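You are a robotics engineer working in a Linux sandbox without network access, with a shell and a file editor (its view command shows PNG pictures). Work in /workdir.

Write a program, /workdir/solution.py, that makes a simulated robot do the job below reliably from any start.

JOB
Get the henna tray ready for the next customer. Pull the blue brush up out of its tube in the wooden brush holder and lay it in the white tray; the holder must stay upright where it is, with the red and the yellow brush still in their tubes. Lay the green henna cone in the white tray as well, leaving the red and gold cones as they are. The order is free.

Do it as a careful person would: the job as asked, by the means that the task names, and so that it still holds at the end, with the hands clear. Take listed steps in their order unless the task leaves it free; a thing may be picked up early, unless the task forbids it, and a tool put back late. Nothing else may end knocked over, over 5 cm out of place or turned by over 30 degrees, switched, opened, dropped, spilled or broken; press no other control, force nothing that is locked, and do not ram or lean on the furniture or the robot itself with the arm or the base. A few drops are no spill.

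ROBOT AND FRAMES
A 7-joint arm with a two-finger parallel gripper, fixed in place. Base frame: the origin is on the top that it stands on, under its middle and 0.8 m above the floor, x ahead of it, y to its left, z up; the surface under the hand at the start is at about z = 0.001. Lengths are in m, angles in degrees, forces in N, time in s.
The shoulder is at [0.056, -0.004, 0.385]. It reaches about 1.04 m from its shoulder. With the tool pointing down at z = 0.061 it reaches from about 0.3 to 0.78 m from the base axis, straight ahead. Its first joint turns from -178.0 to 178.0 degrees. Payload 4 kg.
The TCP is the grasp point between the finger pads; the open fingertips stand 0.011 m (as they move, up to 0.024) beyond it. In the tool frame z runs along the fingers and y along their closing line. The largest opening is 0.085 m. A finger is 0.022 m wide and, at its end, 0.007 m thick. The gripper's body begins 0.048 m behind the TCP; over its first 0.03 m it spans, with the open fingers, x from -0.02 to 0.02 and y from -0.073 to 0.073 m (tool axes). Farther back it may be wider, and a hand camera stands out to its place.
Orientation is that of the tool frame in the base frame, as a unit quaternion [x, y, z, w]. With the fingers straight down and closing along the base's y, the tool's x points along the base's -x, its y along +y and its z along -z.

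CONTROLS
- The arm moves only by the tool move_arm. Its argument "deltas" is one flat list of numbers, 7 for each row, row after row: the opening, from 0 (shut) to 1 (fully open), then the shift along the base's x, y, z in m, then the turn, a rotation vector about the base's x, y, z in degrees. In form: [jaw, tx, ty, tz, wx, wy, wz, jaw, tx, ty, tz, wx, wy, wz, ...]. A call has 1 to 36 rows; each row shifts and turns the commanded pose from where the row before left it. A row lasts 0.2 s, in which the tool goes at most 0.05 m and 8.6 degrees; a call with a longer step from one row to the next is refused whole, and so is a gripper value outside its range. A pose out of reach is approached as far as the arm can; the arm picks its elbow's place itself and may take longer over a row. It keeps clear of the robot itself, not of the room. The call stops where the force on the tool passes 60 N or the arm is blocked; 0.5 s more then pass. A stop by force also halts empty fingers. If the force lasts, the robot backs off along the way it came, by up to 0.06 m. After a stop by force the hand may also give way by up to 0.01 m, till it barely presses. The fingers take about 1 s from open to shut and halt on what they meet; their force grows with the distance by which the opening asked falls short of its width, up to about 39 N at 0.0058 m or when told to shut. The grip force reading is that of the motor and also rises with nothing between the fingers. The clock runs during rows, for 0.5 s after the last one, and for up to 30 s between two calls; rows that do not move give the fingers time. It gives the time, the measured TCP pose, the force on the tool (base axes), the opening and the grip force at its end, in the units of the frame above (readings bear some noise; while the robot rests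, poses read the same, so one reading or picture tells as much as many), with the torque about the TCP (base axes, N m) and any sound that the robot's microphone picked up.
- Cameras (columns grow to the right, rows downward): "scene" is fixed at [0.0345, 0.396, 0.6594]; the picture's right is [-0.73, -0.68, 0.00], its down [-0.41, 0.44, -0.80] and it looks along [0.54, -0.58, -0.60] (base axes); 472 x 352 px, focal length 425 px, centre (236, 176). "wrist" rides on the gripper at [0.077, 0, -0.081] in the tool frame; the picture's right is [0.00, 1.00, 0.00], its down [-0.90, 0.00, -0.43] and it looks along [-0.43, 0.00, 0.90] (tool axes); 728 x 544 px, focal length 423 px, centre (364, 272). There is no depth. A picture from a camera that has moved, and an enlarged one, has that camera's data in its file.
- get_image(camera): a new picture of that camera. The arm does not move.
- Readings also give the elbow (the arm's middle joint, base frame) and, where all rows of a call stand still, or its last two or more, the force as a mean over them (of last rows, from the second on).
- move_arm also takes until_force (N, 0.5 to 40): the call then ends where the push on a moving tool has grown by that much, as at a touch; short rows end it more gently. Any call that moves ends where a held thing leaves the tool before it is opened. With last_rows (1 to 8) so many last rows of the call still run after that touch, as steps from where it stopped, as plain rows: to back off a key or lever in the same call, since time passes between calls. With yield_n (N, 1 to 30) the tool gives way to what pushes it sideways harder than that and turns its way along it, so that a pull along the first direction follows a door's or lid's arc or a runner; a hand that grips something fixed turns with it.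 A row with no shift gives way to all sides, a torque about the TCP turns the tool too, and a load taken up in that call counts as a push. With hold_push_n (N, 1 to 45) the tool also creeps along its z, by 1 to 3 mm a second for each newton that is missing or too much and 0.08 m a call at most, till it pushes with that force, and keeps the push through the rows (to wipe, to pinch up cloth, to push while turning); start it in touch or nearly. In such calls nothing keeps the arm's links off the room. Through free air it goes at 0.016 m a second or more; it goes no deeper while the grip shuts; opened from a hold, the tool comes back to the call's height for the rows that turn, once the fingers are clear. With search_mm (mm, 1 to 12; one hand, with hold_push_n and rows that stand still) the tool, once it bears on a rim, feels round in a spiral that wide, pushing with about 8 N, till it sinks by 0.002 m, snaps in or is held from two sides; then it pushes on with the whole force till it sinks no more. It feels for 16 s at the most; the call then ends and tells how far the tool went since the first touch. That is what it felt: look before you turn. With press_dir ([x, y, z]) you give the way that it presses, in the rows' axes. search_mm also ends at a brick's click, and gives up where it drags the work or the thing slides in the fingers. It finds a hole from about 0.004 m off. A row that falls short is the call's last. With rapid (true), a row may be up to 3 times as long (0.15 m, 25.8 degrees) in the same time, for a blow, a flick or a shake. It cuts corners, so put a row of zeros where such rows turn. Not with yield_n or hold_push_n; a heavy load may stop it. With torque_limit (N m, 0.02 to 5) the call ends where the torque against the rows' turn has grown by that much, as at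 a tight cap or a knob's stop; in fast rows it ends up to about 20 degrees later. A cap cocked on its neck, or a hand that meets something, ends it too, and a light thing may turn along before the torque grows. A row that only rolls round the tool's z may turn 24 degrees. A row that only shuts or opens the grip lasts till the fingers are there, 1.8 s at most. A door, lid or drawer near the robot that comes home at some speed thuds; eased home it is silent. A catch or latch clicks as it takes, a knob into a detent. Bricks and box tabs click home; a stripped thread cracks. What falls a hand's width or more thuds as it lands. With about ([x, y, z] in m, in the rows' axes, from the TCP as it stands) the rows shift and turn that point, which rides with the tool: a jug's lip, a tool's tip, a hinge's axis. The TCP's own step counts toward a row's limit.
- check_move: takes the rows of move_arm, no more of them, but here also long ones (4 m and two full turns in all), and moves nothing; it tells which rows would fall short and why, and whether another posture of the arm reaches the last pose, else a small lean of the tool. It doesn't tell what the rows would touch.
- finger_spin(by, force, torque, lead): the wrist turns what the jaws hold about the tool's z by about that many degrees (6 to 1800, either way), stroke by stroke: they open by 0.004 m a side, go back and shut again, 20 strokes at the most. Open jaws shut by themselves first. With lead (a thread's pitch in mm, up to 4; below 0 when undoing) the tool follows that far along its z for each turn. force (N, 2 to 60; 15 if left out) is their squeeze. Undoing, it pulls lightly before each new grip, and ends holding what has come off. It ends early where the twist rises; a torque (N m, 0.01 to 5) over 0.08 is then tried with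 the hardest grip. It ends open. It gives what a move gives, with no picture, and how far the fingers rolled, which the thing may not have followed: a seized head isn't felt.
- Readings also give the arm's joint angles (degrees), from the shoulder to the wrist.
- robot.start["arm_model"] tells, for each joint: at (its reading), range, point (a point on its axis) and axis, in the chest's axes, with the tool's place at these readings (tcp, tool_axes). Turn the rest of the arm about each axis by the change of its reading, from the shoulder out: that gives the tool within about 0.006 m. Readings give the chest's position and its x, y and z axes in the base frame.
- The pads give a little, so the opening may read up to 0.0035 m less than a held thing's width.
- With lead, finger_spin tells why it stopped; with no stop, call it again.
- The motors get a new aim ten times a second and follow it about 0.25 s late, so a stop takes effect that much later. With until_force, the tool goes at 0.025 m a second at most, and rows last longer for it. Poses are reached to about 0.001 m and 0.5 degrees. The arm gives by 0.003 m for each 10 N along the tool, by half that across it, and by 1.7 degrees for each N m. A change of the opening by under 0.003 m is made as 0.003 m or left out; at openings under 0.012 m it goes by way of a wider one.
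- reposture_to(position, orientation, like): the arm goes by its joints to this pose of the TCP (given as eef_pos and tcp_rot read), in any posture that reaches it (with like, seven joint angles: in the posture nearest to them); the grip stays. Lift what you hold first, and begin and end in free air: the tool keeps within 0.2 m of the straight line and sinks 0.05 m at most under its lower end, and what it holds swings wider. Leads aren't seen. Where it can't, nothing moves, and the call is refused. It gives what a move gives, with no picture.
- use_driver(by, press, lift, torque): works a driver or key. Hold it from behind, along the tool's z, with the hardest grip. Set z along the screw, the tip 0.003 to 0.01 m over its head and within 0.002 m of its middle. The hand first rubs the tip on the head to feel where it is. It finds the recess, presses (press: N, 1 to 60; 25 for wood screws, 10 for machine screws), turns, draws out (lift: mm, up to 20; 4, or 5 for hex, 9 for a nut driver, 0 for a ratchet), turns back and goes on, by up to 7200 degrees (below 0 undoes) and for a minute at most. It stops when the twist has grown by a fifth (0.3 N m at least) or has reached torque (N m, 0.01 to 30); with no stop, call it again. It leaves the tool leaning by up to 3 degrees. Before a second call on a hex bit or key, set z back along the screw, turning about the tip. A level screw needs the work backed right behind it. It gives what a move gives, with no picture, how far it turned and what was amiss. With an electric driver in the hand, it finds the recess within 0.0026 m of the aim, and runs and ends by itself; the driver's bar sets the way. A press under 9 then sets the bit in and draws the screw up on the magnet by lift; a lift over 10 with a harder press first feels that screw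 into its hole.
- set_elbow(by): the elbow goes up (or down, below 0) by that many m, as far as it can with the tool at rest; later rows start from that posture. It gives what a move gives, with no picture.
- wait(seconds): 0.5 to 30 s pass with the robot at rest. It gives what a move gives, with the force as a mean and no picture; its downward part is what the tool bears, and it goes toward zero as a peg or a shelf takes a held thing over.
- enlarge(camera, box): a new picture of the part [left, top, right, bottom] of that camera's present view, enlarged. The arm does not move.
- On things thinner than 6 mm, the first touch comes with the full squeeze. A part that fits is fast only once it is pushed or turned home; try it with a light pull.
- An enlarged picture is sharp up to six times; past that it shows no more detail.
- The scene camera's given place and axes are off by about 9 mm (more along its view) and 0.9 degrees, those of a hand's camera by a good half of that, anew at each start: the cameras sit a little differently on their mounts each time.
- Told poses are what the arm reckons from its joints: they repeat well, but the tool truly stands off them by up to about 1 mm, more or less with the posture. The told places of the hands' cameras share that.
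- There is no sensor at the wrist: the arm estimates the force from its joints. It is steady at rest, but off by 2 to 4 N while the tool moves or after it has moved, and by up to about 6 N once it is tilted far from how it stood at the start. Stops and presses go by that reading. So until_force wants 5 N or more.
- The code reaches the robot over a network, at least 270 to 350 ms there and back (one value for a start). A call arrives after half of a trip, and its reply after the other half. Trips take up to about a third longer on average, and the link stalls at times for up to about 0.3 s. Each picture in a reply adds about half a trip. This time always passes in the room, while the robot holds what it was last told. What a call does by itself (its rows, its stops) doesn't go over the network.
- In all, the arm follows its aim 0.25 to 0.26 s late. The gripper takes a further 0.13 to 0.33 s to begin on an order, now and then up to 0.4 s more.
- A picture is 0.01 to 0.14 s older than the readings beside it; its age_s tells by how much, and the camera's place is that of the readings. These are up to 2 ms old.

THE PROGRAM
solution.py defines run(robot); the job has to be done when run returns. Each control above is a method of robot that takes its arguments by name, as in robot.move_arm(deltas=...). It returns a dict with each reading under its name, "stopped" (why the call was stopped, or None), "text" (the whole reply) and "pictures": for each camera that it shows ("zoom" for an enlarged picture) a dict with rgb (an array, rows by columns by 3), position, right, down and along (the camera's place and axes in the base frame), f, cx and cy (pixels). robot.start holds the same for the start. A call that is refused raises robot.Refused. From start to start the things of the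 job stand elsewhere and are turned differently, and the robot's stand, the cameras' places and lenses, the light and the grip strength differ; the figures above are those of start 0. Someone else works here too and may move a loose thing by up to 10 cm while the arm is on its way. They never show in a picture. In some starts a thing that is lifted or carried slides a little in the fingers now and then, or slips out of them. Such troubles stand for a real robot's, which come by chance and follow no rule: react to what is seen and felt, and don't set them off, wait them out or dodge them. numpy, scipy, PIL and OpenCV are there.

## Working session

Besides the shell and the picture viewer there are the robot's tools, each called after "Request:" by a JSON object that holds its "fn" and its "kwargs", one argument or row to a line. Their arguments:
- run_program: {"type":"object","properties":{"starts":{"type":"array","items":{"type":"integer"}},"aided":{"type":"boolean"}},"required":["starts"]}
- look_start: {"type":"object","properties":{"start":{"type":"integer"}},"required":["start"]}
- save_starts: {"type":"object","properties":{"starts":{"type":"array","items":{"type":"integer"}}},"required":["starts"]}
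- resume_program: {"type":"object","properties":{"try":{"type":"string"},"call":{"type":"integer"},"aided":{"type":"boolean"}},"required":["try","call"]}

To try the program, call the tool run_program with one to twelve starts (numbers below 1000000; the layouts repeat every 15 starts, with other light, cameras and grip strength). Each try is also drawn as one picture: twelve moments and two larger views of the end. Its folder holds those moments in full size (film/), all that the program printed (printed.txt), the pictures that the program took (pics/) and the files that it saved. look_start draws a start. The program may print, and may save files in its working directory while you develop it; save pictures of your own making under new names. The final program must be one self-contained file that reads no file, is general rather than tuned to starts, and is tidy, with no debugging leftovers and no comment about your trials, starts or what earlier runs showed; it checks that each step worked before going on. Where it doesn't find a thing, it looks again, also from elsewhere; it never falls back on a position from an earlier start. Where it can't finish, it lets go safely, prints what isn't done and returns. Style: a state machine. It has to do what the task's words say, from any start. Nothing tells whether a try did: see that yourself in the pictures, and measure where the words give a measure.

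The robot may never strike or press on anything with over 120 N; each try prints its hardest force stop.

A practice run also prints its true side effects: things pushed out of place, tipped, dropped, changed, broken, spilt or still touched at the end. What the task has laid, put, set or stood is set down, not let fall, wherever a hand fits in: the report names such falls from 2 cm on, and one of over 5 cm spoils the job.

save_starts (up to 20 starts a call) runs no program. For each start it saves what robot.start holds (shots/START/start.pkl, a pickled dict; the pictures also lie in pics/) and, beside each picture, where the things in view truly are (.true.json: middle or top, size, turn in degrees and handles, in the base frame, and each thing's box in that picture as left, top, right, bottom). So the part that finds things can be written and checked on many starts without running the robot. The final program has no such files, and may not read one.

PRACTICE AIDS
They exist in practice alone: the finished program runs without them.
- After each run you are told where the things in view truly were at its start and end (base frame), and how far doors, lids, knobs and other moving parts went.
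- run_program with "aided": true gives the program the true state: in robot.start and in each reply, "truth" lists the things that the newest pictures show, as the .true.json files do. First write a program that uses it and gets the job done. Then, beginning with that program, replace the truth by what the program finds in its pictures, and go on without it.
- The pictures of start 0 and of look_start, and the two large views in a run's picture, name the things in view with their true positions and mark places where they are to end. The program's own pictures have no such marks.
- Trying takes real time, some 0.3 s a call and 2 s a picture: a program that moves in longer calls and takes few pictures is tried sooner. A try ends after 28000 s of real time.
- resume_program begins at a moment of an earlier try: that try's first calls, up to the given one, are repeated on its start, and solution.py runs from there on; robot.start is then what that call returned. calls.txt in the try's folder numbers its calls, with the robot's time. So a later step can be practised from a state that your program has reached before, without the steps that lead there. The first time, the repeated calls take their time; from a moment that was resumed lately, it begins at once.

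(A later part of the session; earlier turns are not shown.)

View /workdir/runs/009_start15/film.png

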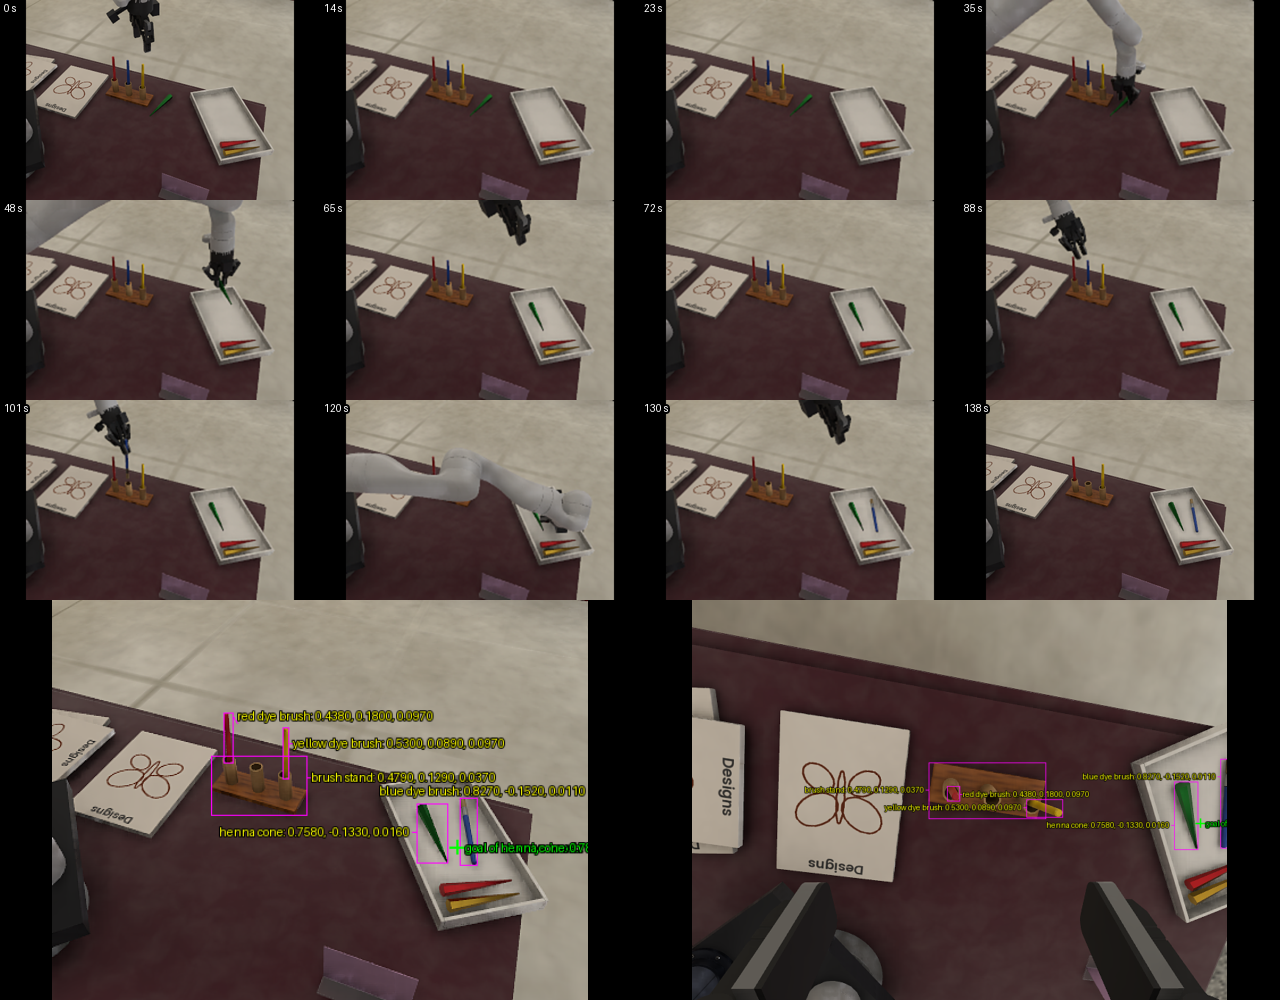

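```bash
cd /workdir; ls; ls dev runs; wc -l dev/p*.py; cat dev/build.sh
```

```text
dev
pics
runs
shots
solution.py
start0
dev:
build.sh
cal.py
cal2.py
cal3.py
col.py
exp1.py
exp2.py
exp3.py
exp4.py
exp5.py
fing.py
g.png
g.py
kin.py
m_scene0.png
m_scene1.png
m_wrist0.png
m_wrist1.png
mont.py
ov.py
p0_head.py
p1_geom.py
p2_vision.py
p3_plan.py
p4_job.py
p5_dev.py
sheet.png
sheet.py
t1.py
t2.py
t3.py
truthworld.py
tv.py
views.py

runs:
002_start9
003_start9
004_start9
005_start9
006_start0
006_start1
006_start10
006_start11
006_start12
006_start2
006_start3
006_start4
006_start5
006_start6
006_start7
006_start8
007_start2
008_start11
008_start2
009_start15
009_start19
    6 dev/p0_head.py
  281 dev/p1_geom.py
  470 dev/p2_vision.py
  216 dev/p3_plan.py
  309 dev/p4_job.py
   41 dev/p5_dev.py
 1323 total
#!/bin/sh
cd /workdir/dev; cat p0_head.py p1_geom.py p2_vision.py p3_plan.py p4_job.py "$@" > ../solution.py; cd ..; python -m py_compile solution.py && wc solution.py; rm -rf __pycache__
```

```bash
cd /workdir; cat dev/p0_head.py dev/p1_geom.py
```

```text
"""Lay the green henna cone and the blue brush in the white tray.

The hand's camera finds the things by their colours and outlines, a planner picks grasps and laying
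places that the arm reaches with the hand clear of the rest, and the state machine in Job carries
them out, looking and feeling after each step. Lengths are in m, angles in degrees.
"""
import itertools

import cv2
import numpy as np
from scipy.optimize import least_squares
from scipy.spatial import cKDTree
from scipy.spatial.transform import Rotation

UP = np.array([0.0, 0.0, 1.0])

# Sizes of the things, in m.
TRAY_OUTER = np.array([0.170, 0.100])
TRAY_INNER = np.array([0.161, 0.091])
TRAY_FLOOR, TRAY_RIM = 0.006, 0.030
HOLDER_HALF = np.array([0.100, 0.035])
TUBE_FOOT, TUBE_TOP, TUBE_RADIUS, TUBE_SPACING = 0.012, 0.075, 0.014, 0.065
CARD_HEIGHT = 0.10

FULL_OPENING = 0.085
PAD_DEPTH = 0.011      # how far beyond the TCP a rod's axis is taken
TIP_GAP = 0.002        # left between the fingertips and the ground
RELEASE_GAP = 0.014    # how much the fingers open to let go


# ---------------------------------------------------------------- geometry

def unit(v):
    v = np.asarray(v, float)
    return v / np.maximum(np.linalg.norm(v, axis=-1, keepdims=True), 1e-12)


def turn(axis, degrees):
    """Rotation matrices about an axis (or one axis each) by the given angles."""
    return Rotation.from_rotvec(np.asarray(axis) * np.radians(degrees)[..., None]).as_matrix()


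def apply(rot, v):
    return (rot @ np.asarray(v)[..., None])[..., 0]


def combos(*axes):
    """Every combination of the given values, as one array for each axis."""
    return [g.ravel() for g in np.meshgrid(*[np.asarray(a, float) for a in axes], indexing="ij")]


def tool_pose(reading):
    return np.array(reading["eef_pos"]), Rotation.from_quat(reading["tcp_rot"]).as_matrix()


def thin_out(points, cell):
    """One point for each occupied cell of a grid."""
    if len(points) == 0:
        return points
    return points[np.unique(np.round(points / cell).astype(int), axis=0, return_index=True)[1]]


class Kind:
    """A rod-like thing: its length, how much of that bears its colour, its radius at head and tail."""

    def __init__(self, name, colour, length, painted, radii, holds=()):
        self.name, self.colour = name, colour
        self.length, self.painted, self.radii = length, painted, radii
        self.holds = holds    # where it may be held when it lies, from the head, best first

    def radius(self, s):
        return np.interp(s, (0.0, self.length), self.radii)


CONE = Kind("green cone", "green", 0.140, 0.140, (0.0112, 0.0015), (0.048, 0.04, 0.056, 0.03, 0.066))
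BRUSH = Kind("blue brush", "blue", 0.170, 0.120, (0.006, 0.006), (0.075, 0.06, 0.09, 0.045, 0.105, 0.03))
OTHER_BRUSHES = [Kind(colour + " brush", colour, BRUSH.length, BRUSH.painted, BRUSH.radii)
                 for colour in ("red", "yellow")]


class Rod:
    """A thing of some Kind, with the middle of its head and its direction to the tail."""

    def __init__(self, kind, head, way):
        self.kind, self.head, self.way = kind, np.asarray(head, float), unit(way)

    def at(self, s):
        return self.head + np.asarray(s)[..., None] * self.way

    def beads(self, count=18):
        """Points along the axis and the radius at each."""
        s = np.linspace(0.0, self.kind.length, count)
        return self.at(s), self.kind.radius(s)

    def rings(self, s, count):
        """Points on the surface, in rings round the axis."""
        side = unit(np.cross(self.way, np.eye(3)[np.argmin(np.abs(self.way))]))
        angles = np.linspace(0.0, 2 * np.pi, count, endpoint=False)[:, None]
        ring = np.cos(angles) * side + np.sin(angles) * np.cross(self.way, side)
        return (self.at(s)[:, None] + self.kind.radius(s)[:, None, None] * ring).reshape(-1, 3)

    def skin(self):
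        return self.rings(np.linspace(0.0, self.kind.length, 30), 6)

    def painted(self):
        """The length that shows its colour; a tube hides the rest."""
        if self.stands() and self.ends()[1, 2] < 2 * TUBE_FOOT:
            return self.kind.length - TUBE_TOP + TUBE_FOOT
        return self.kind.painted

    def ends(self):
        return self.at((0.0, self.kind.length))

    def middle(self):
        return self.at(self.kind.length / 2)

    def stands(self):
        return self.way[2] < -0.8

    def apart(self, other):
        """How far the ends are from those of another rod."""
        return np.linalg.norm(self.ends() - other.ends(), axis=1).max()

    def seen_from(self, pos, rot):
        return Rod(self.kind, (self.head - pos) @ rot, self.way @ rot)

    def carried_to(self, pos, rot):
        return Rod(self.kind, pos + rot @ self.head, rot @ self.way)


class Tray:
    def __init__(self, x, y, yaw):
        self.pose = np.array([x, y, yaw], float)
        self.centre = np.array([x, y, 0.0])
        self.rot = turn(UP, yaw)

    def to_base(self, points):
        return points @ self.rot.T + self.centre

    def room(self, points):
        """How far inside the walls the points are (below zero: outside)."""
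        return (TRAY_INNER - np.abs(((points - self.centre) @ self.rot)[..., :2])).min(-1)

    def outline(self, half, z, step):
        """Points round a rectangle of the tray, short of its corners, and their outward normals."""
        points, normals = [], []
        for i, sign in itertools.product((0, 1), (-1, 1)):
            reach = half[1 - i] - step / 2
            side = np.full((int(2 * reach / step) + 1, 3), float(z))
            side[:, i], side[:, 1 - i] = sign * half[i], np.linspace(-reach, reach, len(side))
            points.append(side)
            normals.append(np.tile(sign * np.eye(3)[i], (len(side), 1)))
        return self.to_base(np.vstack(points)), np.vstack(normals) @ self.rot.T

    def walls(self):
        return np.vstack([self.outline(half, z, 0.008)[0]
                          for half in (TRAY_INNER, TRAY_OUTER) for z in (TRAY_RIM, TRAY_RIM / 2)])


# ---------------------------------------------------------------- the arm and the hand

class Arm:
    """Kinematics from the robot's own model, for many postures at once; angles in degrees."""

    def __init__(self, start):
        model = start["arm_model"]
        chest, origin = np.array(start["chest axes"]).T, np.array(start["chest position"])
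        self.at = np.array(model["at"])
        # Within these bounds the elbow stays up and the wrist does not fold over.
        self.low = np.maximum(np.array(model["range"])[:, 0], (-120, -12, -90, 0, -115, 5, -180))
        self.high = np.minimum(np.array(model["range"])[:, 1], (120, 180, 90, 180, 115, 180, 180))
        self.points = np.array(model["point"]) @ chest.T + origin
        self.axes = unit(np.array(model["axis"]) @ chest.T)
        self.tcp, self.rot = tool_pose(start)
        self.shoulder = np.array([*self.points[0, :2], self.points[1, 2]])
        self.hand_length = np.linalg.norm(self.tcp - self.points[5])

    def forward(self, q):
        """Tool positions and orientations, and each joint's point and axis."""
        rot, shift = np.tile(np.eye(3), (len(q), 1, 1)), np.zeros((len(q), 3))
        points, axes = [], []
        for i in range(7):
            points.append(rot @ self.points[i] + shift)
            axes.append(rot @ self.axes[i])
            rot = rot @ turn(self.axes[i], q[:, i] - self.at[i])
            shift = points[-1] - rot @ self.points[i]
        return rot @ self.tcp + shift, rot @ self.rot, np.stack(points, 1), np.stack(axes, 1)

    def follow(self, pos, rot, q, steps=16):
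        """Postures near q for the poses, and their margin to the joints' ends (-1: not reached)."""
        middle, half = (self.low + self.high) / 2, (self.high - self.low) / 2
        for left in range(steps, -1, -1):
            tcp, tool, points, axes = self.forward(q)
            twist = Rotation.from_matrix(rot @ tool.transpose(0, 2, 1)).as_rotvec()
            error = np.hstack([pos - tcp, 0.3 * twist])
            if left == 0:
                break
            jac = np.concatenate([np.cross(axes, tcp[:, None] - points), 0.3 * axes], 2)
            used = (q - middle) / half
            ease = -(0.3 * used ** 5 + np.array([0, 0, 0.1, 0, 0.02, 0, 0]) * used) * (left > 6)
            gram = jac.transpose(0, 2, 1) @ jac + 1e-3 * np.eye(6)
            wanted = error - apply(jac.transpose(0, 2, 1), ease)
            step = apply(jac, np.linalg.solve(gram, wanted[..., None])[..., 0]) + ease
            step /= np.maximum(1.0, np.abs(step).max(1, keepdims=True) / 0.4)
            q = np.clip(q + np.degrees(step), self.low, self.high)
        margin = np.minimum(q - self.low, self.high - q).min(1)
        good = (np.linalg.norm(error, axis=1) < 0.002) & (points[:, 3, 2] > 0.4)
        return q, np.where(good, margin, -1.0)

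    def solve(self, pos, rot):
        """The elbow-up posture with the widest margin for each pose."""
        wrist = self.wrist(pos, rot)
        seeds = np.tile([0.0, 35.0, 0.0, 90.0, 0.0, 50.0, 0.0], (3, len(pos), 1))
        seeds[..., 0] = np.degrees(np.arctan2(wrist[:, 1], wrist[:, 0]))
        seeds[1, :, 6], seeds[2, :, 6] = -120.0, 120.0
        q, margin = self.follow(np.tile(pos, (3, 1)), np.tile(rot, (3, 1, 1)), seeds.reshape(-1, 7), 36)
        q, margin = q.reshape(seeds.shape), margin.reshape(3, -1)
        best, each = margin.argmax(0), np.arange(len(pos))
        return q[best, each], margin[best, each]

    def wrist(self, pos, rot):
        """The wrist's place from the shoulder."""
        return pos - self.hand_length * rot[:, :, 2] - self.shoulder

    def stretch(self, pos, rot):
        """Zero where the wrist is comfortably within reach, one at the ends of its range."""
        distance = np.linalg.norm(self.wrist(pos, rot), axis=1)
        return np.maximum(0.0, np.maximum((distance - 0.66) / 0.062, (0.34 - distance) / 0.07))


def fingertip(opening):
    """How far the fingertips stand beyond the TCP."""
    return 0.024 - 0.0572 + np.sqrt(0.0572 ** 2 - (opening / 2 - 0.006) ** 2)


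def hand_boxes(opening):
    """The hand as boxes in the tool frame (box, low or high corner, axis); the pads come first."""
    h, tip = opening / 2, fingertip(opening)
    finger = [((-0.011, h, tip - 0.020), (0.011, h + 0.008, tip)),
              ((-0.0135, h, tip - 0.040), (0.0135, h + 0.016, tip - 0.020)),
              ((-0.020, h, tip - 0.062), (0.020, h + 0.033, tip - 0.040))]
    boxes = []
    for low, high in finger:
        boxes += [(low, high), ((low[0], -high[1], low[2]), (high[0], -low[1], high[2]))]
    width = min(h + 0.040, 0.073)
    boxes += [((-0.020, -width, -0.050), (0.020, width, tip - 0.062)),
              ((-0.020, -0.073, -0.100), (0.020, 0.073, -0.050)),
              ((-0.040, -0.042, -0.140), (0.040, 0.042, -0.080)),
              ((-0.057, -0.020, -0.125), (0.100, 0.020, -0.077)),
              ((0.030, -0.048, -0.175), (0.083, 0.048, -0.125)),
              ((-0.050, -0.050, -0.360), (0.050, 0.050, -0.140))]
    return np.sort(np.array(boxes), axis=1)


def pinch(held):
    """Where along a rod, given in the tool frame, the pads have it."""
    return (PAD_DEPTH * UP - held.head) @ held.way


def box_corners(boxes):
    picks = np.array(list(itertools.product((0, 1), repeat=3)))
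    return boxes[:, picks, np.arange(3)]


def lowest(rot, boxes):
    """Height of the boxes' lowest corner over the TCP, for each orientation."""
    return (rot[:, 2] @ box_corners(boxes).reshape(-1, 3).T).min(1)


def hand_clearance(pos, rot, boxes, cloud):
    """Least distance between the hand and a cloud of points, for each pose (0.05 at the most)."""
    result = np.full(len(pos), 0.05)
    centres, halves = boxes.mean(1), (boxes[:, 1] - boxes[:, 0]) / 2
    for i in range(len(pos)):
        local = (cloud - pos[i]) @ rot[i]
        local = local[(np.abs(local[:, :2]).max(1) < 0.15) & (local[:, 2] < 0.08)]
        if len(local):
            outside = np.maximum(np.abs(local[:, None] - centres) - halves, 0.0)
            result[i] = min(0.05, np.sqrt((outside ** 2).sum(2).min()))
    return result


def foot_points():
    """Points on the robot's own foot."""
    angle, z = combos(np.radians(np.arange(0, 360, 8)), np.arange(0.0, 0.5, 0.02))
    radius = np.where(z < 0.11, 0.16, 0.07)
    return np.stack([0.03 + radius * np.cos(angle), radius * np.sin(angle), z], 1)
```

```bash
cd /workdir; cat dev/p2_vision.py | head -420
```

```text
# ---------------------------------------------------------------- pictures

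def shot_axes(shot):
    return np.array([shot["right"], shot["down"], shot["along"]], float).T


class Camera:
    """The hand's camera. Its mount's error (shift, turn) is estimated along with the things."""

    def __init__(self, start):
        shot, (pos, rot) = start["pictures"]["wrist"], tool_pose(start)
        self.given_place = (np.array(shot["position"]) - pos) @ rot
        self.given_axes = rot.T @ shot_axes(shot)
        self.focal, self.centre = shot["f"], np.array([shot["cx"], shot["cy"]]) - 0.5
        self.gains = np.ones(3)
        self.error, self.weight = np.zeros(6), np.diag(1 / np.repeat((0.004, 0.008), 3))
        self.assume(self.error)

    def assume(self, error):
        self.place = self.given_place + error[:3]
        self.axes = self.given_axes @ Rotation.from_rotvec(error[3:]).as_matrix()

    def balance(self, shots):
        """Take the colour cast from the lightest parts of some pictures."""
        pixels = np.vstack([shot["rgb"][::4, ::4].reshape(-1, 3) for shot in shots]).astype(float)
        pixels = pixels[pixels.max(1) < 250]
        white = np.median(pixels[pixels.sum(1) >= np.percentile(pixels.sum(1), 90)], 0) + 1
        self.gains = white.mean() / white


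def colour_masks(image):
    r, g, b = cv2.split(image)
    return {"green": g - np.maximum(r, b) > 3 + 0.2 * g,
            "blue": b - np.maximum(r, g) > 4 + 0.2 * b,
            "red": r - np.maximum(g, b) > 12 + 0.5 * r,
            "yellow": (g - b > 12 + 0.42 * g) & (g > 0.68 * r) & (g < 1.05 * r),
            "tan": (g - b > 6 + 0.14 * g) & (g - b < 0.5 * g) & (g > 0.68 * r) & (g < 0.93 * r),
            "pink": (np.minimum(r, b) - g > 12 + 0.1 * r) & (b > 0.85 * r) & (b < 1.2 * r)}


def blobs(mask):
    """The outlines of a mask's patches, largest first, without specks."""
    outlines = cv2.findContours(mask.astype(np.uint8), cv2.RETR_EXTERNAL, cv2.CHAIN_APPROX_NONE)[0]
    return sorted((o[:, 0].astype(float) for o in outlines if cv2.contourArea(o) > 10), key=len, reverse=True)


def distance_to(mask):
    return cv2.distanceTransform((~mask).astype(np.uint8), cv2.DIST_L2, 3)


def lookup(image, pixels, outside):
    """An image's values at some pixels, and `outside` beyond its borders."""
    index = np.round(pixels).astype(int)
    within = ((index >= 0) & (index < image.shape[::-1])).all(-1)
    index = index * within[..., None]
    return np.where(within, image[index[..., 1], index[..., 0]], outside)


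class Picture:
    """A picture by the hand's camera, with the tool's pose and where each colour shows."""

    def __init__(self, camera, shot, opening, load=None):
        self.camera = camera
        self.rot = shot_axes(shot) @ camera.given_axes.T
        self.pos = np.array(shot["position"]) - self.rot @ camera.given_place
        camera.assume(camera.error)
        self.assume(np.zeros(3))
        image = cv2.GaussianBlur((shot["rgb"] * camera.gains).astype(np.float32), (0, 0), 0.8)
        self.grey = image.min(2)
        self.masks = colour_masks(image)
        self.blobs = {colour: blobs(mask) for colour, mask in self.masks.items()}
        hidden = np.ones(self.grey.shape, np.uint8)
        hidden[2:-2, 2:-2] = 0
        self.framed = hidden == 0
        parts = list(box_corners(hand_boxes(opening)[:7])) + ([load.skin()] if load else [])
        for part in parts:
            pixels = self.project(self.pos + part @ self.rot.T)[0].astype(np.int32)
            cv2.fillConvexPoly(hidden, cv2.convexHull(pixels), 1)
        self.clear = (distance_to(hidden > 0) > 5) & self.framed

    def assume(self, error):
        """Place the camera, with the arm truly turned a little from its told pose."""
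        self.eye = self.pos + self.rot @ self.camera.place
        self.axes = self.rot @ self.camera.axes @ Rotation.from_rotvec(error).as_matrix()

    def project(self, points):
        """The points' pixels (far off for those behind the camera) and the pixels to a metre there."""
        local = (points - self.eye) @ self.axes
        scale = self.camera.focal / np.maximum(local[..., 2], 0.002)
        return self.camera.centre + local[..., :2] * scale[..., None], scale

    def rays(self, pixels):
        """Directions in which the pixels look."""
        return unit(np.column_stack([pixels - self.camera.centre, [self.camera.focal] * len(pixels)]) @ self.axes.T)

    def silhouette(self, rod):
        """Corners of the outline of the rod's coloured part."""
        pixels = self.project(rod.rings(np.array([0.0, rod.painted()]), 14))[0]
        return pixels[cv2.convexHull(pixels.astype(np.float32), returnPoints=False)[:, 0]]

    def outside(self, rod, pixels):
        """How far the pixels lie outside the rod's silhouette (below zero: inside)."""
        corners = self.silhouette(rod)
        normals = unit((np.roll(corners, -1, 0) - corners) @ ((0.0, -1.0), (1.0, 0.0)))
        return (pixels @ normals.T - (corners * normals).sum(1)).max(1) + 0.5

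    def edge(self, rod, slack, held=False):
        """Edge pixels of the rod's colour that lie within `slack` metres of its silhouette."""
        pixels = np.vstack([np.zeros((0, 2))] + self.blobs[rod.kind.colour])
        pixels = pixels[lookup(self.framed if held else self.clear, pixels, False)]
        return pixels[self.outside(rod, pixels) < slack * self.project(rod.middle())[1]]

    def support(self, rod, slack, held=False):
        """The share of the rod's sides that should show here, and the share that does."""
        s = np.linspace(0.0, rod.painted(), 24)
        across = unit(np.cross(rod.way, rod.middle() - self.eye)) * rod.kind.radius(s)[:, None]
        pixels, scale = self.project(np.vstack([rod.at(s) + across, rod.at(s) - across]))
        edge = np.vstack([[(-1e4, -1e4)]] + self.blobs[rod.kind.colour])
        shown = lookup(self.framed, pixels, False) & (cKDTree(edge).query(pixels)[0] < 1.5 + slack * scale)
        covered = [lookup(self.masks[c], pixels, False) for c in ("red", "yellow", "blue", "green")
                   if c != rod.kind.colour]
        due = lookup(self.framed if held else self.clear, pixels, False) & ~np.any(covered, 0)
        return (due | shown).mean(), shown.mean()


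def share(pictures, masks, points):
    """For each point, the share of the pictures that see it whose mask has it (nan: none sees it)."""
    seen, hits = np.zeros((2, len(points)))
    for picture, mask in zip(pictures, masks):
        pixels = picture.project(points)[0]
        sees = lookup(picture.clear, pixels, False)
        seen += sees
        hits += sees & lookup(mask, pixels, False)
    return np.where(seen > 0, hits / np.maximum(seen, 1), np.nan)


# ---------------------------------------------------------------- finding the things

def temper(misfit, knee):
    """Lessen misfits beyond the knee, so that stray edge points count for little."""
    return np.sign(misfit) * knee * np.sqrt(np.log1p((misfit / knee) ** 2))


def fit(camera, tracks, learn=False):
    """Fit the tracked things to their edges, along with the errors of the mount and of each pose."""
    pictures = list(dict.fromkeys(picture for track in tracks for picture in track.edges))
    cuts = np.cumsum([6, 3 * len(pictures)] + [len(track.state) for track in tracks])[:-1]

    def misfit(x, looseness):
        mount, poses, *states = np.split(x, cuts)
        camera.assume(mount)
        for picture, error in zip(pictures, poses.reshape(-1, 3)):
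            picture.assume(error)
        for track, state in zip(tracks, states):
            track.state = state
        priors = [camera.weight @ (mount - camera.error), poses / 0.003]
        return np.concatenate(priors + [track.misfit(looseness) for track in tracks])

    x = np.concatenate([camera.error, np.zeros(3 * len(pictures))] + [track.state for track in tracks])
    for looseness in (5.0, 1.0):
        result = least_squares(misfit, x, args=(looseness,), x_scale=0.01, ftol=1e-3, max_nfev=12)
        x = result.x
    misfit(x, 1.0)
    if learn:
        spread = np.linalg.inv(result.jac.T @ result.jac + np.eye(len(x)))[:6, :6]
        spread += np.diag(np.repeat((0.0004, 0.001), 3) ** 2)
        camera.error, camera.weight = x[:6], np.linalg.cholesky(np.linalg.inv(spread)).T


class FingerTrack:
    """The column midway between the open fingers, from the edges that several pictures share."""

    def __init__(self, camera, shots):
        self.camera, self.state, self.edges = camera, np.zeros(0), {}
        levels = [np.log(10 + cv2.GaussianBlur(shot["rgb"].astype(np.float32), (0, 0), 1.5)) for shot in shots]
        shared = np.min([np.linalg.norm(np.dstack(np.gradient(a, axis=(0, 1))), axis=2) for a in levels], 0) ** 0.5
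        u, v = self.pixel((0.0, -FULL_OPENING / 2 - 0.004, 0.0)).astype(int)
        left, right = shared[v - 70:v + 50, u - 60:u + 70], shared[v - 80:v + 60, ::-1][:, u - 130:u + 140]
        _, self.likeness, _, (column, _) = cv2.minMaxLoc(cv2.matchTemplate(right, left, cv2.TM_CCOEFF_NORMED))
        self.middle = (shared.shape[1] - 1 + 70 - column) / 2

    def pixel(self, point):
        local = (point - self.camera.place) @ self.camera.axes
        return self.camera.centre + self.camera.focal * local[:2] / local[2]

    def misfit(self, looseness):
        return [(self.pixel(np.zeros(3))[0] - self.middle) / 1.5 * (self.likeness > 0.45)]


class RodTrack:
    """A rod (its two ends) and its edges in some pictures; prior(rod) tells what is likely."""

    def __init__(self, rod, prior, held=False):
        self.kind, self.state, self.prior, self.held = rod.kind, rod.ends().ravel(), prior, held
        self.edges = {}

    @property
    def rod(self):
        return Rod(self.kind, self.state[:3], self.state[3:] - self.state[:3])

    def gather(self, pictures, slack):
        rod = self.rod
        for picture in pictures:
            pixels, scale = picture.edge(rod, slack, self.held), picture.project(rod.middle())[1]
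            self.edges.pop(picture, None)
            if len(pixels) >= 12 and scale < picture.camera.focal / 0.04:
                self.edges[picture] = pixels[::1 + len(pixels) // 80], 0.7 + 0.0004 * scale

    def misfit(self, looseness):
        rod = self.rod
        parts = [[(np.linalg.norm(self.state[3:] - self.state[:3]) - self.kind.length) / 0.001], self.prior(rod)]
        for picture, (pixels, noise) in self.edges.items():
            off = picture.outside(rod, pixels) / noise
            parts.append(temper(off, looseness * np.where(off > 0, 2.0, 1.0)) * np.sqrt(12 / len(pixels)))
        return np.concatenate(parts)

    def merit(self, pictures, slack):
        """About the number of pictures that bear the rod out, less half of those that don't."""
        rod = self.rod
        due, shown = np.sum([picture.support(rod, slack, self.held) for picture in pictures], 0)
        if self.kind is BRUSH and not rod.stands():
            # The bristles tell its tail from its head.
            bristles = rod.at(self.kind.length - np.array([0.006, 0.012, 0.018]))
            shown += 0.3 * np.mean([lookup(p.masks["tan"], p.project(bristles)[0], False) for p in pictures])
        return shown - 0.5 * (due - shown)


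def ground_under(rod, tray):
    return TRAY_FLOOR if tray.room(rod.middle()) > 0 else 0.0


def could_rest(rod):
    """Whether the rod could stand in a tube, or lie on or lean against the things on the table."""
    low = rod.ends()[:, 2].min()
    if rod.stands():
        return rod.kind is not CONE and -0.03 < low < 0.04
    return bool(rod.kind.holds) and rod.way[2] < 0.8 and -0.02 < low < 0.045


def at_rest(tray):
    """The prior for a rod that stands in a tube or lies on the table or in the tray."""
    def prior(rod):
        heights = rod.ends()[:, 2]
        if rod.stands():
            return temper(np.array([(heights[1] - TUBE_FOOT) / 0.002, np.hypot(*rod.way[:2]) / 0.2]), 2.0)
        return temper((heights - rod.kind.radii - ground_under(rod, tray)) / 0.0015, 2.0)
    return prior


def patch_ends(picture, colour):
    """The rays to both ends, either way round, of each of the larger patches of a colour."""
    patches = picture.blobs[colour][:4]
    for pixels in patches + ([np.vstack(patches[:2])] if len(patches) > 1 else []):
        centre = pixels.mean(0)
        axis = np.linalg.svd(pixels - centre, full_matrices=False)[2][0]
        along = (pixels - centre) @ axis
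        rays = picture.rays(centre + np.outer((along.min(), along.max()), axis))
        yield from (rays, rays[::-1])


def guess_rods(pictures, kind):
    """Rods that would explain a patch: lying flat, standing, or where two pictures' rays meet."""
    sights = [(picture.eye, rays) for picture in pictures for rays in patch_ends(picture, kind.colour)]
    levels = [kind.radii] + ([] if kind is CONE else [(TUBE_FOOT + kind.length, TUBE_TOP)])
    ends = [eye + rays * ((z - eye[2]) / np.minimum(rays[:, 2], -0.01))[:, None]
            for (eye, rays), z in itertools.product(sights, np.array(levels))]
    for (eye, rays), (other_eye, other_rays) in itertools.combinations(sights, 2):
        normal = np.cross(rays, other_rays)
        size = np.linalg.norm(normal, axis=1)
        if size.min() > 0.15 and np.abs(normal @ (other_eye - eye) / size).max() < 0.012:
            reach = (np.cross(other_eye - eye, other_rays) * normal).sum(1) / size ** 2
            ends.append(eye + rays * reach[:, None])
    rods = [Rod(kind, head, tail - head) for head, tail in ends
            if 0.3 < np.linalg.norm(tail - head) / kind.painted < 1.5]
    return [rod for rod in rods if could_rest(rod)]


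def find_rod(camera, pictures, kind, tray_track):
    """The track of the rod that the pictures bear out best, or None."""
    fit(camera, [tray_track])
    prior = at_rest(tray_track.tray)
    tracks = [RodTrack(rod, prior) for rod in guess_rods(pictures, kind)]
    tracks.sort(key=lambda track: -track.merit(pictures, 0.008))
    distinct = []
    for track in tracks:
        if len(distinct) < 4 and all(track.rod.apart(other.rod) > 0.025 for other in distinct):
            track.gather(pictures, 0.025)
            distinct.append(track)
    best, best_merit = None, 0.7
    for track in distinct:
        fit(camera, [track])
        track.gather(pictures, 0.008)
        fit(camera, [track])
        merit = track.merit(pictures, 0.001)
        if merit > best_merit and could_rest(track.rod):
            best, best_merit = track, merit
    return best


class TrayTrack:
    """The tray (x, y, turn in tens of radians) and its outer edge in some pictures."""

    POINTS, NORMALS = Tray(0.0, 0.0, 0.0).outline(TRAY_OUTER, TRAY_RIM, 0.016)
    SIDES = np.unique(NORMALS, axis=0, return_inverse=True)[1].ravel()

    def __init__(self, x, y, yaw):
        self.state, self.edges = np.array([x, y, np.radians(yaw) / 10]), {}

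    @property
    def tray(self):
        return Tray(*self.state[:2], np.degrees(10 * self.state[2]))

    def trace(self, picture, slack):
        """Look for the step from the dark table to the white tray across its expected outline."""
        tray = self.tray
        normals = self.NORMALS @ tray.rot.T
        wall_shows = ((picture.eye - tray.to_base(self.POINTS)) * normals).sum(1) > 0
        points = self.POINTS - TRAY_RIM * np.outer(wall_shows, UP)
        inward = np.linspace(slack, -slack, 41)[:, None] * normals[:, None]
        lines = picture.project(tray.to_base(points)[:, None] + inward)[0].clip(-1e4, 1e4)
        due = lookup(picture.clear, lines, False).all(1)
        level = 10 + cv2.remap(picture.grey, lines.astype(np.float32), None, cv2.INTER_LINEAR)
        slope = np.gradient(cv2.GaussianBlur(level, (7, 1), 0), axis=1)
        risen = level > 1.3 * np.minimum.accumulate(level, 1)
        peaks = risen & (slope > np.roll(slope, -1, 1)) & (slope > 0.2 * slope.max(1, keepdims=True))
        step = peaks.argmax(1)
        found = due & (step > 3) & (step < 38) & (level[:, :4].mean(1) < 0.6 * level.max(1))
        pixels = lines[np.arange(len(lines)), step]
        along = picture.project(tray.to_base(points) + 0.002 * np.cross(UP, normals))[0] - lines[:, 20]
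        across = unit(along @ ((0.0, -1.0), (1.0, 0.0)))
        return due, found, (points[found], pixels[found], across[found])

    def gather(self, pictures, slack):
        for picture in pictures:
            self.edges[picture] = self.trace(picture, slack)[2]

    def misfit(self, looseness):
        tray = self.tray
        return np.concatenate([
            0.2 * temper(((pixels - picture.project(tray.to_base(points))[0]) * across).sum(1), 1.5 * looseness)
            for picture, (points, pixels, across) in self.edges.items()])

    def sides_found(self, pictures):
        """For each side, how many of its points should show and how many do."""
        traces = [self.trace(picture, 0.008) for picture in pictures]
        return [np.bincount(self.SIDES, np.sum([t[i] for t in traces], 0)) for i in (0, 1)]


def find_tray(camera, pictures):
    """The track of the light rectangle, dark round about, that holds something red and gold; or None."""
    cell = 0.005
    xs, ys = np.arange(0.0, 1.15, cell), np.arange(-0.75, 0.75, cell)
    grid = np.stack(combos(xs, ys, [TRAY_RIM / 2]), 1)

    def plan_view(masks, unseen):
        return np.nan_to_num(share(pictures, masks, grid), nan=unseen).reshape(len(xs), -1).astype(np.float32)

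    def mean_in(view, region):
        return cv2.filter2D(view, -1, (region / region.sum()).astype(np.float32))

    light = plan_view([p.grey > 0.42 * np.percentile(p.grey, 99) for p in pictures], 0.5)
    red, gold, green, blue = (plan_view([p.masks[c] for p in pictures], 0.0)
                              for c in ("red", "yellow", "green", "blue"))
    light = np.minimum(light + red + gold + green + blue, 1.0)
    offsets = np.stack(combos(*[cell * np.arange(-48, 49)] * 2, [0.0]), 1).reshape(97, 97, 3)
    best = (-np.inf,)
    for yaw in range(0, 180, 3):
        beyond = (np.abs(offsets @ turn(UP, yaw))[..., :2] - TRAY_OUTER).max(2)
        inside, ring = beyond < -0.004, (beyond > 0.006) & (beyond < 0.026)
        cones = np.minimum(np.minimum(mean_in(red, inside), mean_in(gold, inside)) / 0.008, 1.0)
        score = 3 * mean_in(light, inside) - mean_in(light, ring) + cones
        i, j = np.unravel_index(score.argmax(), score.shape)
        best = max(best, (score[i, j], xs[i], ys[j], yaw))
    if best[0] < 2.7:
        return None
    track = TrayTrack(*best[1:])
    for slack in (0.02, 0.012, 0.008):
        track.gather(pictures, slack)
        fit(camera, [track])
    due, found = track.sides_found(pictures)
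    return track if (found > np.maximum(4, 0.3 * due)).sum() >= 3 else None


def find_held(picture, expected):
    """The rod between the pads in the tool frame, or None if the picture does not show it."""
    pad = PAD_DEPTH * UP

    def prior(rod):
        held = rod.seen_from(picture.pos, picture.rot)
        off_pad = np.cross(pad - held.head, held.way)[1]
        swung = np.linalg.norm(held.way - expected.way)
        return np.array([*held.ends()[:, 1] / 0.0015, off_pad / 0.003,
                         (pinch(held) - pinch(expected)) / 0.015, swung / 0.25])

    best, best_merit = None, 0.25
    for angle in (0, 30, -30, 60, -60):
        swing = turn((0, 1, 0), angle)
        guess = expected.carried_to(pad - swing @ pad, swing).carried_to(picture.pos, picture.rot)
        track = RodTrack(guess, prior, held=True)
        for slack in (0.012, 0.005):
            track.gather([picture], slack)
            fit(picture.camera, [track])
        merit = 1 - np.sum(track.misfit(1.0) ** 2) / 40
        due, shown = picture.support(track.rod, 0.001, held=True)
        if track.edges and shown > 0.5 * due and merit > best_merit:
            best, best_merit = track.rod.seen_from(picture.pos, picture.rot), merit + 0.03
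    return best


def holder_points(brushes):
    """The holder's tubes and base, from the brushes that stand in it."""
    feet = np.array([b.at(b.kind.length - (TUBE_TOP - TUBE_FOOT) / 2) * (1, 1, 0) for b in brushes])
    a, b = max(itertools.product(feet, repeat=2), key=lambda pair: np.linalg.norm(pair[0] - pair[1]))
    u, v = combos(*[np.arange(-half, half + 0.001, 0.01) for half in HOLDER_HALF])
    k, angle, z = combos((-1, 0, 1), np.radians(np.arange(0, 360, 30)), np.linspace(TUBE_FOOT, TUBE_TOP, 7))
    base = np.stack([u, v, np.full_like(u, TUBE_FOOT)], 1)
    tubes = np.stack([k * TUBE_SPACING + TUBE_RADIUS * np.cos(angle), TUBE_RADIUS * np.sin(angle), z], 1)
    heading = np.degrees(np.arctan2(*(b - a)[1::-1]))
```

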